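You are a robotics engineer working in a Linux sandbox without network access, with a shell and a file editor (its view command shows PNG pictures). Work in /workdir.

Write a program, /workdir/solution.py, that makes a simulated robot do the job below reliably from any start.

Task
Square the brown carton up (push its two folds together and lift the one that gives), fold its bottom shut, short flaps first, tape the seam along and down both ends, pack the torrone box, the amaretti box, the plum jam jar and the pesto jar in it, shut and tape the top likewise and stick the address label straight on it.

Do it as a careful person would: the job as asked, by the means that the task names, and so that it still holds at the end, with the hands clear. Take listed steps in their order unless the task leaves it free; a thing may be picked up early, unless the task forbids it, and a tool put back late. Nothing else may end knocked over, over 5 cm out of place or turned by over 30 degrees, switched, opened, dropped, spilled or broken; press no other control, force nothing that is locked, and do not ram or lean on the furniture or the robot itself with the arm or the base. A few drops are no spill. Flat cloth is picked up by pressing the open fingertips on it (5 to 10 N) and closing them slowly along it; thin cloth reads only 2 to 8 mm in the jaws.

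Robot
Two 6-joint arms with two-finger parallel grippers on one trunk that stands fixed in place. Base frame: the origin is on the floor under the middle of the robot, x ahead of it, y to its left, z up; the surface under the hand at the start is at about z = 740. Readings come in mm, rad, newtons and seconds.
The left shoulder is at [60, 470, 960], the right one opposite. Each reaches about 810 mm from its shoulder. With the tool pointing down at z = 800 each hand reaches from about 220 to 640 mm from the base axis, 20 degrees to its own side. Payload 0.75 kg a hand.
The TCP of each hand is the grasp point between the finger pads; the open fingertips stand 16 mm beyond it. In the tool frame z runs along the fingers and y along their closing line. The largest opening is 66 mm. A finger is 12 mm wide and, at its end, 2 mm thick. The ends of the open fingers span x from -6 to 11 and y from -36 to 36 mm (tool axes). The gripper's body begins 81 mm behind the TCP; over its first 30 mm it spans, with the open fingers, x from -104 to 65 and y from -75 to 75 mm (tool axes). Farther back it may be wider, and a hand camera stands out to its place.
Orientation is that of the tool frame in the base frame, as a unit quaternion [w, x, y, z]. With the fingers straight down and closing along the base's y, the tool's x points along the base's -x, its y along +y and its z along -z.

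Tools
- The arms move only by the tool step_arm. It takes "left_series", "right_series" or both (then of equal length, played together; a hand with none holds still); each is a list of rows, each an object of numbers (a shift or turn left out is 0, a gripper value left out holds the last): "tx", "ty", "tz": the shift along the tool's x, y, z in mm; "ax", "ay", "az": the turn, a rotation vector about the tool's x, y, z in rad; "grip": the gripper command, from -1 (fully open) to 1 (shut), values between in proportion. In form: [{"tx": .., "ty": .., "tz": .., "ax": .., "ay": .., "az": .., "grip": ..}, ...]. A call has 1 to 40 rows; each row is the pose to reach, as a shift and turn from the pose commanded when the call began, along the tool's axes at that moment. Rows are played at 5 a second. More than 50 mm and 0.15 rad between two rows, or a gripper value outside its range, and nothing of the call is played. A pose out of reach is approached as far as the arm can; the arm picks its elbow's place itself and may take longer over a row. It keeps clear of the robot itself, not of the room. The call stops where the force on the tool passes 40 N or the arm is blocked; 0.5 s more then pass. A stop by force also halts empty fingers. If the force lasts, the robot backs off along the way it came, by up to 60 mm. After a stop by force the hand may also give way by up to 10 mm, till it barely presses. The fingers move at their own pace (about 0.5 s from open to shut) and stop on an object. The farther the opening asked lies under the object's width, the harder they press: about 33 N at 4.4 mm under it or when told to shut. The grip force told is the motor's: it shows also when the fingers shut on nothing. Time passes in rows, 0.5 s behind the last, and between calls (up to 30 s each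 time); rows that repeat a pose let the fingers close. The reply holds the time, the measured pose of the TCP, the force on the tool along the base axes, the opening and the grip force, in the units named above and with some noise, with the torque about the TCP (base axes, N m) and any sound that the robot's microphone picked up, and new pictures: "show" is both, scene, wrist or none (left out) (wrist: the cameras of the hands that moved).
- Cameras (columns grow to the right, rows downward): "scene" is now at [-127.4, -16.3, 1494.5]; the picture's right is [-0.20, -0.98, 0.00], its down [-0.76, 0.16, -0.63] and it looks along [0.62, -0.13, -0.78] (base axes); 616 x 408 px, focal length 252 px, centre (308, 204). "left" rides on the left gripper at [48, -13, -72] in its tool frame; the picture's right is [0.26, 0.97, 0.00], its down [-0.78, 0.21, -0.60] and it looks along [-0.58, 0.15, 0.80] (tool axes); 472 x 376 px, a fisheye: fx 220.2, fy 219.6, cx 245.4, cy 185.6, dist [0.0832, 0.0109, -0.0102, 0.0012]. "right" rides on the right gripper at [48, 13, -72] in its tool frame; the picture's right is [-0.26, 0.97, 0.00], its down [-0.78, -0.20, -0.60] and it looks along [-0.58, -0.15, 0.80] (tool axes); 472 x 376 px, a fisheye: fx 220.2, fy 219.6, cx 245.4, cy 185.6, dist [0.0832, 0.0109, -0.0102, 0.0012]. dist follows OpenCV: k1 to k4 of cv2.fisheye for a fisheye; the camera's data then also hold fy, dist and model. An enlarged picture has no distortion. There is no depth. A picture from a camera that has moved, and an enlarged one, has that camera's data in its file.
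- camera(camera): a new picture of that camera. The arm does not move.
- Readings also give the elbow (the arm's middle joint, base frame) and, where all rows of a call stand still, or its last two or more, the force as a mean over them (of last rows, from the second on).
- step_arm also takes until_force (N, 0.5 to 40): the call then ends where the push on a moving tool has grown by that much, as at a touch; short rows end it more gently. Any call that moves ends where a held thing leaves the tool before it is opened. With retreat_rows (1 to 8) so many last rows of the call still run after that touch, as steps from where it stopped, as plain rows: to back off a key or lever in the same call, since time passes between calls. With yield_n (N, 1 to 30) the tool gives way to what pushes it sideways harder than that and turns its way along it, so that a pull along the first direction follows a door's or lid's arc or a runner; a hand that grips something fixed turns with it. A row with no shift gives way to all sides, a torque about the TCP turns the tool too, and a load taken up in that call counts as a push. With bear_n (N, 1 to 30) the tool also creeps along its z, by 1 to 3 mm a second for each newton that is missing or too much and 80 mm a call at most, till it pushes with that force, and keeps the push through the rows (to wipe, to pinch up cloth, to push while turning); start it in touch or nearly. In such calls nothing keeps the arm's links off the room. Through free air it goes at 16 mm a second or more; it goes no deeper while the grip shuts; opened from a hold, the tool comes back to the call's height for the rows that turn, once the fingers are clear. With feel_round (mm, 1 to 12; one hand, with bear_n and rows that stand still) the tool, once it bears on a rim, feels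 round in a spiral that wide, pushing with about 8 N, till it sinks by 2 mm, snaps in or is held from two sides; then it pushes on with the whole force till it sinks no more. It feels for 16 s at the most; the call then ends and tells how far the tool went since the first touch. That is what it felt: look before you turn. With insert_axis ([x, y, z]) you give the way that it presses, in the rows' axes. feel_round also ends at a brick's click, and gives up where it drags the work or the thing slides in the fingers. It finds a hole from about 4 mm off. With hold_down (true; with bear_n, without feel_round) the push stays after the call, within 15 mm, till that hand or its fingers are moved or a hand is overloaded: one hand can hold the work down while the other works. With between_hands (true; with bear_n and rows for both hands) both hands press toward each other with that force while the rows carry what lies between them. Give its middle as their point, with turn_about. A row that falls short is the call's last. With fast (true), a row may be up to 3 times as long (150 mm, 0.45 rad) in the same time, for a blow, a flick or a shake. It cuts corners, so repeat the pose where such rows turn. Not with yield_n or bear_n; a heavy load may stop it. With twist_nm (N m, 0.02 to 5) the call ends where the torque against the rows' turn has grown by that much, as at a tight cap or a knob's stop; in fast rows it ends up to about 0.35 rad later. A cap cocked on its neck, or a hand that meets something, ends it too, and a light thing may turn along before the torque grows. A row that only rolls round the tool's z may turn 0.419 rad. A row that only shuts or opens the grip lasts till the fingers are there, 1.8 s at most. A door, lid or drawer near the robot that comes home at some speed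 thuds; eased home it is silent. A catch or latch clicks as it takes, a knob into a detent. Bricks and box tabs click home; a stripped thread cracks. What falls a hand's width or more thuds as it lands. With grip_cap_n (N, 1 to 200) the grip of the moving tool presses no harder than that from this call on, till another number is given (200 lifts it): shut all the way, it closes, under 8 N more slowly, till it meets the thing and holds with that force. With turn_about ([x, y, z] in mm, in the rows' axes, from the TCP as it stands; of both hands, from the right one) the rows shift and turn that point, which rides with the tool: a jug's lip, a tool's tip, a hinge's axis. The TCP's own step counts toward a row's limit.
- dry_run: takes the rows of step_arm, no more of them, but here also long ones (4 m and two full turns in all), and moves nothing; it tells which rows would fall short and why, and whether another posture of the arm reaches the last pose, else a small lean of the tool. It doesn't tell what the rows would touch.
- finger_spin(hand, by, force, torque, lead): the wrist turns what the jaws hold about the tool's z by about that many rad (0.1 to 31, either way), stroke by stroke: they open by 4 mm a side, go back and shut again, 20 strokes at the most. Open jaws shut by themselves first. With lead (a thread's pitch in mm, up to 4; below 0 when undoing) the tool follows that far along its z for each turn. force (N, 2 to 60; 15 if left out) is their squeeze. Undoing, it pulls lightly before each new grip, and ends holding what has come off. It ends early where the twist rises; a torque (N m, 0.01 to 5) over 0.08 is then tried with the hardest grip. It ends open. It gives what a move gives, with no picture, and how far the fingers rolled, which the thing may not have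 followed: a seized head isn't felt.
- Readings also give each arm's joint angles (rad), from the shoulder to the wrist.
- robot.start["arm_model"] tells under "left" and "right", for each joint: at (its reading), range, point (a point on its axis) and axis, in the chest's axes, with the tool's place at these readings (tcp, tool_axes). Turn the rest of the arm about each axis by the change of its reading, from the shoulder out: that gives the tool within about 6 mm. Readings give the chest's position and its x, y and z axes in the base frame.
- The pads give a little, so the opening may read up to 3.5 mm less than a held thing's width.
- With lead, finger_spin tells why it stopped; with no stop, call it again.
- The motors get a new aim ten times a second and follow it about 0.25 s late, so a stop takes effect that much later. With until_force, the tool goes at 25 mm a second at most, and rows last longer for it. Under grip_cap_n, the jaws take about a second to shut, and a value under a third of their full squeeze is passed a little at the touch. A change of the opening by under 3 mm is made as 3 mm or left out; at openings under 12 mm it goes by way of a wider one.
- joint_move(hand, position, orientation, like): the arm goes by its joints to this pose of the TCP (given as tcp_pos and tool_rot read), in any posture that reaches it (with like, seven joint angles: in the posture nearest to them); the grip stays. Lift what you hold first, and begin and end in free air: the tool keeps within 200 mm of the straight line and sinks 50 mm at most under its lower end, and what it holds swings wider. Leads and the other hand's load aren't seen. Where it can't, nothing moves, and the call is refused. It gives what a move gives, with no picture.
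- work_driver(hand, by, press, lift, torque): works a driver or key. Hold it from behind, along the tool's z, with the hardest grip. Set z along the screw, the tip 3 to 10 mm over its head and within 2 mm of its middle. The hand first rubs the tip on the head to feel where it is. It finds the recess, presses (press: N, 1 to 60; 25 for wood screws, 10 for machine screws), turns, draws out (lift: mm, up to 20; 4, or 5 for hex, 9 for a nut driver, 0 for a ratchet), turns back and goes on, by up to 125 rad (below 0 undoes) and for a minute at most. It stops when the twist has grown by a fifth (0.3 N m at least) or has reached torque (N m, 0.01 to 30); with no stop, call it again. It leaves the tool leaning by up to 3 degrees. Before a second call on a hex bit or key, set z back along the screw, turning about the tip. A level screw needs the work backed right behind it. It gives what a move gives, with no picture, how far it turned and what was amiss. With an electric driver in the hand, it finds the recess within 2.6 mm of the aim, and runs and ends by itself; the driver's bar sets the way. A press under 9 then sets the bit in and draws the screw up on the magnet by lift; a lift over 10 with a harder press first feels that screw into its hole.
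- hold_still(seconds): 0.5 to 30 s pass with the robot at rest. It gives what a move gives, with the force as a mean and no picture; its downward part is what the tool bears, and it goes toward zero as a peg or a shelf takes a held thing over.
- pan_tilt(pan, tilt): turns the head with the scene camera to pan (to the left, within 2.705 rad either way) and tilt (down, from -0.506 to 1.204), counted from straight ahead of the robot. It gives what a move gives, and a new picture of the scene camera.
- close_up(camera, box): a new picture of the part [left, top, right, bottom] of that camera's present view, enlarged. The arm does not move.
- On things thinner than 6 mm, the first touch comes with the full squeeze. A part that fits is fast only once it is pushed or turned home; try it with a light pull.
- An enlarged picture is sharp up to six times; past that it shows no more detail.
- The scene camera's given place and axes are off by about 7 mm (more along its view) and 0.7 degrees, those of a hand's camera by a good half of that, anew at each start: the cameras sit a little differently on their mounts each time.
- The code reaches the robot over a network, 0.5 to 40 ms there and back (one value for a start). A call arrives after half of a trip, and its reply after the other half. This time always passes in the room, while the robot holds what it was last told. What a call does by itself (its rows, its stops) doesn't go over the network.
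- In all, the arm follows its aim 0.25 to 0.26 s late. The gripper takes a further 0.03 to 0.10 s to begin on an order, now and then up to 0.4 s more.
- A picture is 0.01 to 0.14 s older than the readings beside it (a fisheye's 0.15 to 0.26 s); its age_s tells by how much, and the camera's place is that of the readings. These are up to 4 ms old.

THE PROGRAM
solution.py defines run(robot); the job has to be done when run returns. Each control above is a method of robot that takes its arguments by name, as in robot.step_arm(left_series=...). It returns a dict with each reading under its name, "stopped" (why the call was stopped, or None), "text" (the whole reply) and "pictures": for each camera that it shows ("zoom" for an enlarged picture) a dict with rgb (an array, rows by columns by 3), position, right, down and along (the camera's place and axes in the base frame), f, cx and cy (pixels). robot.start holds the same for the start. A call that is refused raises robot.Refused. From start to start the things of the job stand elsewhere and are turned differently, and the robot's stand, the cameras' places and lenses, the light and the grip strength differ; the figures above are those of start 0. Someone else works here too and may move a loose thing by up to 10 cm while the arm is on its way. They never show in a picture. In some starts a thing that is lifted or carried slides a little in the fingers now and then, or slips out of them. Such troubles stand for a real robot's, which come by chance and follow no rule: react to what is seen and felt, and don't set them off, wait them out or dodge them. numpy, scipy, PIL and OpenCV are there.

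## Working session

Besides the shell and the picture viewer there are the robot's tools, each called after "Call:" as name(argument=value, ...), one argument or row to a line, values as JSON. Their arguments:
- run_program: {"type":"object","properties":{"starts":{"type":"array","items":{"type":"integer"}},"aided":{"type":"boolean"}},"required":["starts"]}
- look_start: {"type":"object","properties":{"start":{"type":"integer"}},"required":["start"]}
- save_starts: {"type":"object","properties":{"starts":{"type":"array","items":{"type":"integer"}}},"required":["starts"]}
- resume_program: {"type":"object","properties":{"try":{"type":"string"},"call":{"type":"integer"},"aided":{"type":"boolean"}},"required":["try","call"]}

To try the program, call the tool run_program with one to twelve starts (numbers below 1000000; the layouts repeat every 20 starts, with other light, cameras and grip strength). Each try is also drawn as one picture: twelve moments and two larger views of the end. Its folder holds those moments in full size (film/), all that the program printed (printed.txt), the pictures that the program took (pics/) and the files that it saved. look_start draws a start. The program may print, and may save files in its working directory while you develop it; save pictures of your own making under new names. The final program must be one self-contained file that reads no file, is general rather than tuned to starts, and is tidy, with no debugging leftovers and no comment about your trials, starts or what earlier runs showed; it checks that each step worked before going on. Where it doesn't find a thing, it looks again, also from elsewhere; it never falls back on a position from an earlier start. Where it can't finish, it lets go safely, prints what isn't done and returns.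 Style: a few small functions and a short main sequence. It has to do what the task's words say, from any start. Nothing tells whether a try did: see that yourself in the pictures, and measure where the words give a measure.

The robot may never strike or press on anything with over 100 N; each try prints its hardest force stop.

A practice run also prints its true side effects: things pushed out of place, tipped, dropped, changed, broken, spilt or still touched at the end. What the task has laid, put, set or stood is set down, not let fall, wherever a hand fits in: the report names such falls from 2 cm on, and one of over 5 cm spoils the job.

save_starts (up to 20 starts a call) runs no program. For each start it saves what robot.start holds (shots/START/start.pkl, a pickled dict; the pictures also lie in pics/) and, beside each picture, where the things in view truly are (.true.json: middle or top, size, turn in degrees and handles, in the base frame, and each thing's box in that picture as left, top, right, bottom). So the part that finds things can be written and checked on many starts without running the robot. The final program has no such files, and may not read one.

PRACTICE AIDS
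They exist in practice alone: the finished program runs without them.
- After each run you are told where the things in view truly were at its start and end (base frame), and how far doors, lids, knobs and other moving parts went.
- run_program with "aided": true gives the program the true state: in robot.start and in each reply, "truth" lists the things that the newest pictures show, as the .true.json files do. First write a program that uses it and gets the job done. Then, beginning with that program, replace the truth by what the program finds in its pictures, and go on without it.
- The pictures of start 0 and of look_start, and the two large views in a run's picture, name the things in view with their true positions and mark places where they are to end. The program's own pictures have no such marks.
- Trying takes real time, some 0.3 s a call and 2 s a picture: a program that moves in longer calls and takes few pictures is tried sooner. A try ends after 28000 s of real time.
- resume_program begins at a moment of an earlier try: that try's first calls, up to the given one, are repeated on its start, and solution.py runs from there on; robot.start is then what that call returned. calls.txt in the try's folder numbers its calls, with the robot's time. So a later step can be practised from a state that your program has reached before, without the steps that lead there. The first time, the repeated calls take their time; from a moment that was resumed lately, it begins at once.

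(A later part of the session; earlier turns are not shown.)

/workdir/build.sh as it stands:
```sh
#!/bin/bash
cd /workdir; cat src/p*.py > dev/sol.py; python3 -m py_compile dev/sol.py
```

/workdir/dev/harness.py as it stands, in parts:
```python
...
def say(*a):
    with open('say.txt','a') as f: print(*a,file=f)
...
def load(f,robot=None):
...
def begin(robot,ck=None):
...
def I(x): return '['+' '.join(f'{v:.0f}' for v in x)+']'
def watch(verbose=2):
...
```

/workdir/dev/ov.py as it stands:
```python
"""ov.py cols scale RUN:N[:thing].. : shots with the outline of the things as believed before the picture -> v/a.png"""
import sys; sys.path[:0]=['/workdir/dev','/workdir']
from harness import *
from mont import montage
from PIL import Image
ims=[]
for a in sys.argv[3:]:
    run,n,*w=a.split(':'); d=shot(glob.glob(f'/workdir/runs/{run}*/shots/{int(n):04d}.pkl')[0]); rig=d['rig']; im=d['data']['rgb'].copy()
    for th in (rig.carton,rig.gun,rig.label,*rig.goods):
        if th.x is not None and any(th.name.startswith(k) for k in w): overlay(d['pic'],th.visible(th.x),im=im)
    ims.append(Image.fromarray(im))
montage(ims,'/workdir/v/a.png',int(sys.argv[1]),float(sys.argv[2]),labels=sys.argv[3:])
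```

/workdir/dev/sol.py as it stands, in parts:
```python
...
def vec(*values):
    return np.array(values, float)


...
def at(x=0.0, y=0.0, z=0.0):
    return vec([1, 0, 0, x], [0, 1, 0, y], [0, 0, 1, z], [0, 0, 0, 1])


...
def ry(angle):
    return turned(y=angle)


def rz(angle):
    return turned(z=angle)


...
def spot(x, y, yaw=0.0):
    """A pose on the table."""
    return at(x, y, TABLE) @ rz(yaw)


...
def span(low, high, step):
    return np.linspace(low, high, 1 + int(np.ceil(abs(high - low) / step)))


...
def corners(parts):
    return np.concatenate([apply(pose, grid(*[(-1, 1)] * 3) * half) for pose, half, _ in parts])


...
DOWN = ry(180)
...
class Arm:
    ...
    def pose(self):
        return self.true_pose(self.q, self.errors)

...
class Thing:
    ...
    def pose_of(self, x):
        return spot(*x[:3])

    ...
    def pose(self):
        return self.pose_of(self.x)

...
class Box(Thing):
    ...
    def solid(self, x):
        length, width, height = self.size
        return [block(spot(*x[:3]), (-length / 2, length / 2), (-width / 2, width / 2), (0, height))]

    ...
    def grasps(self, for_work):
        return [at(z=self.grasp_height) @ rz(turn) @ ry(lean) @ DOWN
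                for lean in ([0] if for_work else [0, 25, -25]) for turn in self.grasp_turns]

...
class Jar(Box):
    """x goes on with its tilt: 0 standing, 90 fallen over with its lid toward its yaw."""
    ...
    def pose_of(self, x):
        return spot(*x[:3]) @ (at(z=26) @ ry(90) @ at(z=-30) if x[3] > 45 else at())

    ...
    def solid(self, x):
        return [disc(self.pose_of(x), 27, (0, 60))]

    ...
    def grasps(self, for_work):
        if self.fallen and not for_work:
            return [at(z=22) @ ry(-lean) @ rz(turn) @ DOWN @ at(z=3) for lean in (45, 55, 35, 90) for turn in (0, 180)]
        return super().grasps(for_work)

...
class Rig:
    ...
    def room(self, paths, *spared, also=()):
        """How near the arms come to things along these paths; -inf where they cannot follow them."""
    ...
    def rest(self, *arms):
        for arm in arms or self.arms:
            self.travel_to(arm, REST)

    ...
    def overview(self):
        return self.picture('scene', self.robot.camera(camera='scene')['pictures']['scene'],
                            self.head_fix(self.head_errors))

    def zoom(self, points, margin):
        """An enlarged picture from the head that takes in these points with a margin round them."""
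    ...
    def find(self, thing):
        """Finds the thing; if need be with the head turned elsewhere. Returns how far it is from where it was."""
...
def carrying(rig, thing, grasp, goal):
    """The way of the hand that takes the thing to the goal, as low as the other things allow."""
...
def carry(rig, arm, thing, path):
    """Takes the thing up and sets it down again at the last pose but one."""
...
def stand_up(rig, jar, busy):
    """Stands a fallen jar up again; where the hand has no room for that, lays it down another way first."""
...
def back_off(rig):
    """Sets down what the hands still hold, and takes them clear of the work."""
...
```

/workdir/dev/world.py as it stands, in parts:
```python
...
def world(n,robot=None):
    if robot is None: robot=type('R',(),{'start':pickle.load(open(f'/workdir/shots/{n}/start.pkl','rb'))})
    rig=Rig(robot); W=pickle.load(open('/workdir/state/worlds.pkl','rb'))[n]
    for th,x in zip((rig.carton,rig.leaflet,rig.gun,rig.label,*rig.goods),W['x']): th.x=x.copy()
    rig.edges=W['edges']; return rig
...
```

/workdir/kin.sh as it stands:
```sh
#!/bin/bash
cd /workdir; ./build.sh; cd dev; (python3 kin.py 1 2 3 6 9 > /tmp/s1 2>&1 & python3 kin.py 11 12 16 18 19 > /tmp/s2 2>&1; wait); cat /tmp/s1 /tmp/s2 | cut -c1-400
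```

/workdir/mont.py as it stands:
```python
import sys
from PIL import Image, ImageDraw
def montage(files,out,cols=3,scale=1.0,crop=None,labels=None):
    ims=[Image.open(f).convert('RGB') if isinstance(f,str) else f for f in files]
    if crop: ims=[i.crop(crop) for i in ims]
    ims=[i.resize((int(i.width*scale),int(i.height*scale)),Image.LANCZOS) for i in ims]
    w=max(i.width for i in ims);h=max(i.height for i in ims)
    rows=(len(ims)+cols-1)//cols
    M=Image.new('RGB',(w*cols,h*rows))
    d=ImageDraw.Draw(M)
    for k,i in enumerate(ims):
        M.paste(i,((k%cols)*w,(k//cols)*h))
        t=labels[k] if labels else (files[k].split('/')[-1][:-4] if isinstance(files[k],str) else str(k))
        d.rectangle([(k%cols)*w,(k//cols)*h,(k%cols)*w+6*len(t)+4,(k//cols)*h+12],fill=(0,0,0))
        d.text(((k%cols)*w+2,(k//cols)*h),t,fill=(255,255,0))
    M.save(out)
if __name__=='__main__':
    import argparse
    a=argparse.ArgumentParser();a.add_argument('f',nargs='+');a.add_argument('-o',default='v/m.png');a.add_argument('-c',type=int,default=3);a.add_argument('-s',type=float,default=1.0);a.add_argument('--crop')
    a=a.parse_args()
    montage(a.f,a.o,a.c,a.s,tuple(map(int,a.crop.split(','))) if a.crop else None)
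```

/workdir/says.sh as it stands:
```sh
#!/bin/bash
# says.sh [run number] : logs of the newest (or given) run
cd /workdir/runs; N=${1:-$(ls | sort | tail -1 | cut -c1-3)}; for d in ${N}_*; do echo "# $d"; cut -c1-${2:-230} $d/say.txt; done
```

```bash
cd /workdir && sed -i 's/th.x=x.copy()/th.x=np.r_[x,0] if isinstance(th,Jar) and len(x)==3 else x.copy()/' dev/world.py && time ./kin.sh
```

```text
1 sim 970s 439 calls cpu 14s [19 l:bend=8@1861]
2 sim 998s 456 calls cpu 16s [9 l:trunk=5@1410] [17 l:bend=8@1410]
3 sim 988s 450 calls cpu 14s [9 l:trunk=5@1410] [17 l:bend=8@1410]
6 sim 983s 449 calls cpu 14s [9 l:trunk=5@1410] [17 l:bend=8@1410]
9 sim 985s 449 calls cpu 14s [9 l:trunk=5@1410] [17 l:bend=8@1410]
11 sim 994s 452 calls cpu 16s [9 l:trunk=5@1410] [17 l:bend=8@1410] [19 l:trunk=0@1834]
12 sim 983s 448 calls cpu 14s 
16 sim 980s 448 calls cpu 14s [9 l:trunk=5@1410] [17 l:bend=8@1410]
18 sim 990s 449 calls cpu 15s 
19 sim 995s 453 calls cpu 14s [9 l:trunk=5@1410] [17 l:bend=8@1410]
real	1m14.129s
user	2m24.667s
sys	0m0.406s
```

```bash
cd /workdir && grep -h '== 1 ' runs/084_start{0,1,2,3}/say.txt; cat > dev/exp_lay.py <<'E'
from harness import *
from sol import *
def lay(rig,jar,x):
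    g=Jar.grasps
    Jar.grasps=lambda s,w:[at(z=24)@rz(-s.x[2])@rz(t)@ry(-45)@rz(r)@DOWN for t in span(0,330,30) for r in (0,180)]
    try:
        best=None
        for grasp in jar.grasps(0):
            lean=(jar.pose@grasp)[:3,2]; t=np.degrees(np.arctan2(lean[1],lean[0]))
            keep=jar.x.copy(); jar.x[2]=t; G=inv(jar.pose)@spot(*keep[:3])@grasp
            path=carrying(rig,jar,G,jar.pose_of(x)); room=rig.room({rig.left:path},jar)
            if room>5: best=path; break
            jar.x=keep
    finally: Jar.grasps=g
    if best is None: return False
    ln=rig.look_near; rig.look_near=lambda *a:True
    carry(rig,rig.left,jar,best); del rig.look_near; jar.x=x; return True
def go(robot,ck,plans):
    rig=begin(robot,ck); watch(2); L=rig.robot; rig.rest()
    for k,x in plans:
        jar=rig.goods[k]; rig.find(jar); x=vec(*x,90)
        if not lay(rig,jar,x): say('cannot lay',x); continue
        rig.rest(rig.left); rig.overview(); rig.zoom(corners(jar.solid(x)),50); t=L.T[jar.name]; say('LAID',L.n,jar.name,I(x),t['centre'],t.get('tilt'),t['yaw'])
        jar.x[:2]=vec(*t['centre'][:2])+(4,1)
        try: stand_up(rig,jar,corners(rig.carton.solid(rig.carton.x)))
        except Trouble as e: say('trouble',e,L.n); back_off(rig); break
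        rig.rest(rig.left); rig.find(jar); t=L.T[jar.name]; say('STOOD',L.n,t['centre'],t.get('tilt'))
E
cat > solution.py <<'E'
import sys; sys.path.insert(0,'/workdir/dev')
from exp_lay import *
def run(robot): go(robot,('084_start2','1'),[(2,(330,200,0)),(3,(300,170,180)),(2,(380,190,-90)),(3,(350,220,45)),(2,(300,200,150)),(3,(380,170,-45)),(2,(330,180,90)),(3,(330,230,0))])
E
python3 - <<'E'
import sys; sys.path.insert(0,'/workdir/dev')
from harness import *
for s in (0,1,2,3):
    r=load(f'/workdir/runs/084_start{s}/ck_1.pkl')['rig']; print(s,I(r.carton.x[:3]),I(r.label.x),[I(g.x) for g in r.goods],r.edges)
E
```

```text
== 1 call 225 t 215 real 196
== 1 call 210 t 194 real 177
== 1 call 233 t 226 real 204
== 1 call 237 t 220 real 196
0 [355 -122 12] [579 199 20] ['[583 461 0]', '[461 459 90]', '[279 460 -0 0]', '[371 461 0 0]'] (195, np.float64(-848.0), np.float64(552.0))
1 [473 -88 -2] [625 195 16] ['[582 460 0]', '[480 281 -5]', '[371 458 -0 0]', '[458 460 -0 0]'] (np.float64(249.0), np.float64(-840.0), np.float64(552.0))
2 [390 -166 29] [500 110 7] ['[582 398 0]', '[430 384 -0]', '[250 384 -0 0]', '[580 310 0 0]'] (195, np.float64(-952.0), np.float64(444.0))
3 [381 -193 -17] [558 44 -7] ['[580 399 -0]', '[431 383 0]', '[581 309 -0 0]', '[246 384 -0 0]'] (195, np.float64(-948.0), np.float64(448.0))
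```

```bash
cd /workdir && cat > solution.py <<'E'
import sys; sys.path.insert(0,'/workdir/dev')
from exp_lay import *
def run(robot): go(robot,('084_start0','1'),[(2,(330,200,0)),(3,(300,120,180)),(2,(400,150,-90)),(3,(400,330,45)),(2,(300,300,150)),(3,(420,100,-45)),(2,(400,180,90)),(3,(330,130,0))])
E
```

```text
(no output)
```

Call:
resume_program(
  try="084_start0",
  call=225,
  aided=true,
)

```text
start 0: the program ran to its end; ended at 313 s after 80 calls; force stops 0; side effects: none; picture: runs/086_start0/film.png
truly, at the start (base frame, mm): brown carton middle [357.0, -122.0, 742.0], turned -78.0 degrees; torrone box middle [370.0, 230.0, 755.0], turned 90.0 degrees; brown carton inside top [309.0, -133.0, 823.0], turned -78.0 degrees; amaretti box middle [451.0, 140.0, 758.0], turned 88.0 degrees; plum jam jar middle [285.0, 119.0, 770.0], turned -88.0 degrees; pesto jar middle [268.0, 240.0, 770.0], turned -101.0 degrees; address label middle [580.0, 196.0, 815.0], turned -70.0 degrees; brown carton left wall middle [350.0, -88.0, 748.0], turned to 2.0 degrees (shut 90.0, open 0.0); brown carton left bottom flap middle [260.0, -107.0, 748.0], turned to 0.0 degrees (shut 90.0, open 0.0); brown carton left top flap middle [440.0, -68.0, 748.0], turned to 0.0 degrees (shut 90.0, open 0.0); brown carton front bottom flap middle [263.0, -143.0, 742.0], turned to 0.0 degrees (shut 90.0, open 0.0); brown carton front top flap middle [451.0, -101.0, 742.0], turned to 0.0 degrees (shut 90.0, open 0.0); brown carton back wall middle [392.0, -278.0, 751.0], turned to 178.0 degrees (shut 90.0, open 0.0); brown carton back bottom flap middle [297.0, -299.0, 751.0], turned to 0.0 degrees (shut 90.0, open 0.0); brown carton back top flap middle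 [486.0, -258.0, 751.0], turned to 0.0 degrees (shut 90.0, open 0.0); label feeder middle [604.0, 205.0, 777.0], turned -70.0 degrees
truly, at the end (base frame, mm): brown carton middle [357.0, -122.0, 742.0], turned -78.0 degrees; torrone box middle [585.0, 461.0, 755.0], turned -180.0 degrees; brown carton inside top [309.0, -133.0, 823.0], turned -78.0 degrees; amaretti box middle [463.0, 458.0, 758.0], turned -90.0 degrees; plum jam jar middle [343.0, 276.0, 770.0], turned -109.0 degrees; pesto jar middle [301.0, 119.0, 767.0], turned 94.0 degrees; address label middle [580.0, 196.0, 815.0], turned -70.0 degrees; red tape gun middle [516.0, -538.0, 769.0], turned 15.0 degrees; brown carton right bottom flap middle [309.0, -332.0, 745.0], turned to -0.0 degrees (shut 90.0, open 0.0); brown carton back wall middle [392.0, -278.0, 751.0], turned to 178.0 degrees (shut 90.0, open 0.0); brown carton back bottom flap middle [297.0, -299.0, 751.0], turned to 0.0 degrees (shut 90.0, open 0.0); brown carton back top flap middle [486.0, -258.0, 751.0], turned to 0.0 degrees (shut 90.0, open 0.0); label feeder middle [604.0, 205.0, 777.0], turned -70.0 degrees
truly, parts that move: brown carton left wall turns from 90 (shut) to 0 (open) degrees: 2 at the start, 2 to 2 on the way, 2 at the end; brown carton left bottom flap turns from 90 (shut) to 0 (open) degrees: 0 at the start, 0 to 0 on the way, 0 at the end; brown carton left top flap turns from 90 (shut) to 0 (open) degrees: 0 at the start, 0 to 0 on the way, 0 at the end; brown carton front bottom flap turns from 90 (shut) to 0 (open) degrees: 0 at the start, 0 to 0 on the way, 0 at the end; brown carton front top flap turns from 90 (shut) to 0 (open) degrees: 0 at the start, 0 to 0 on the way, 0 at the end; brown carton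 back wall turns from 90 (shut) to 0 (open) degrees: 178 at the start, 178 to 178 on the way, 178 at the end; brown carton back bottom flap turns from 90 (shut) to 0 (open) degrees: 0 at the start, 0 to 0 on the way, 0 at the end; brown carton back top flap turns from 90 (shut) to 0 (open) degrees: 0 at the start, 0 to 0 on the way, 0 at the end
```

```bash
cd /workdir && ./says.sh | cut -c1-110
```

```text
# 086_start0
   228 head plum ja 0.63 [281 465 -0 0] err[-4 6 0] 
LAID 247 plum jam jar [330 200 0 90] [332.0, 209.0, 767.0] 94 73.0
   252 hand plum ja 0.57 [322 211 -7 90] err[-10 2 0] 
   257 hand plum ja 0.60 [333 213 -9 90] err[1 4 0] 
   267 hand plum ja 0.83 [340 276 0 0] err[-3 -0 0] 
   269 head plum ja 0.65 [335 280 0 0] err[-8 4 0] 
STOOD 269 [343.0, 276.0, 770.0] 0
   270 head pesto j 0.51 [372 463 0 0] err[-5 4 0] 
LAID 291 pesto jar [300 120 180 90] [301.0, 119.0, 767.0] 94 94.0
   295 hand pesto j 0.70 [304 120 181 90] err[3 1 0] 
   298 hand pesto j MISS 0.29 [324 120 181 90]  
trouble the pesto jar was moved 298
```

```bash
cd /workdir && python3 dev/ov.py 4 0.9 086:247:pl 086:252:pl 086:257:pl 086:269:pl 086:291:pe 086:295:pe 086:298:pe 086:270:pe
```

```text
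(no output)
```

View /workdir/v/a.png

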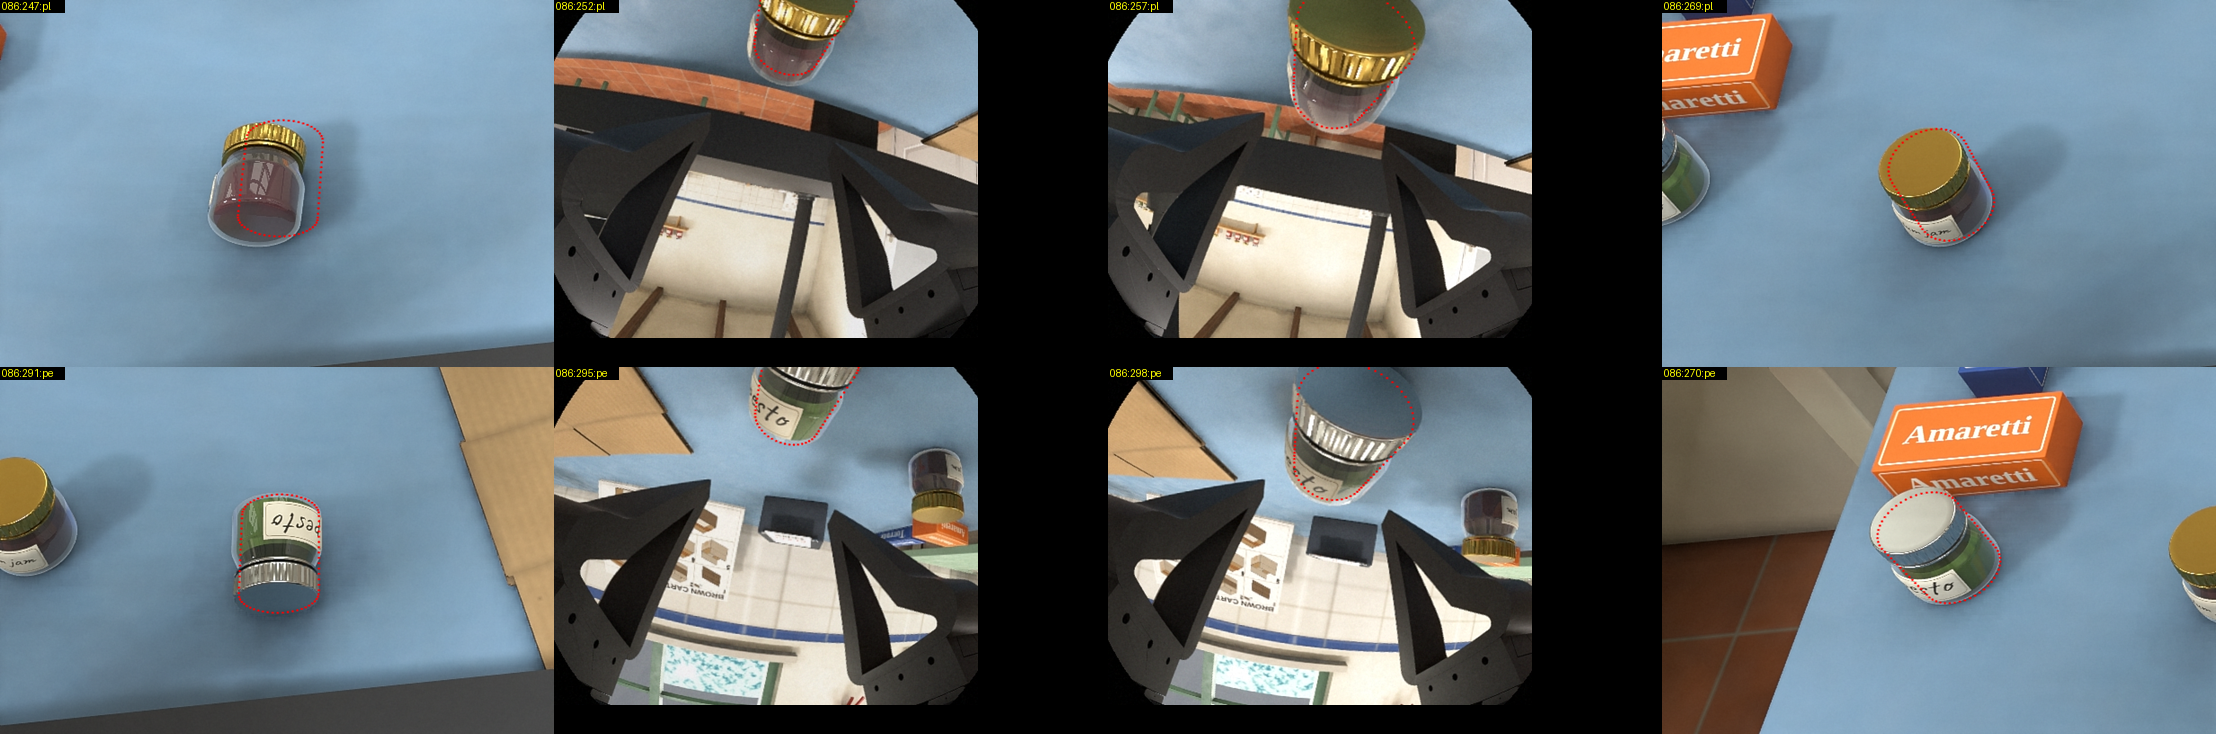

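```bash
cd /workdir; ls; wc -l src/*.py; cat go.sh; cat build.sh
```

```text
brief.sh
build.sh
dev
go.sh
kin.sh
last.sh
mont.py
pics
runs
says.sh
shots
solution.py
src
start0
state
v
  145 src/p1.py
  185 src/p2.py
  227 src/p3.py
  249 src/p4.py
  241 src/p5.py
   99 src/p6.py
  287 src/p7.py
  215 src/p8.py
  306 src/p9.py
 1954 total
#!/bin/bash
# go.sh 'args of drive' : builds and sets the dev wrapper
cd /workdir; ./build.sh; printf "import sys; sys.path.insert(0,'/workdir/dev')\nfrom harness import *\ndef run(robot): drive(robot,$1)\n" > solution.py
#!/bin/bash
cd /workdir; cat src/p*.py > dev/sol.py; python3 -m py_compile dev/sol.py
```

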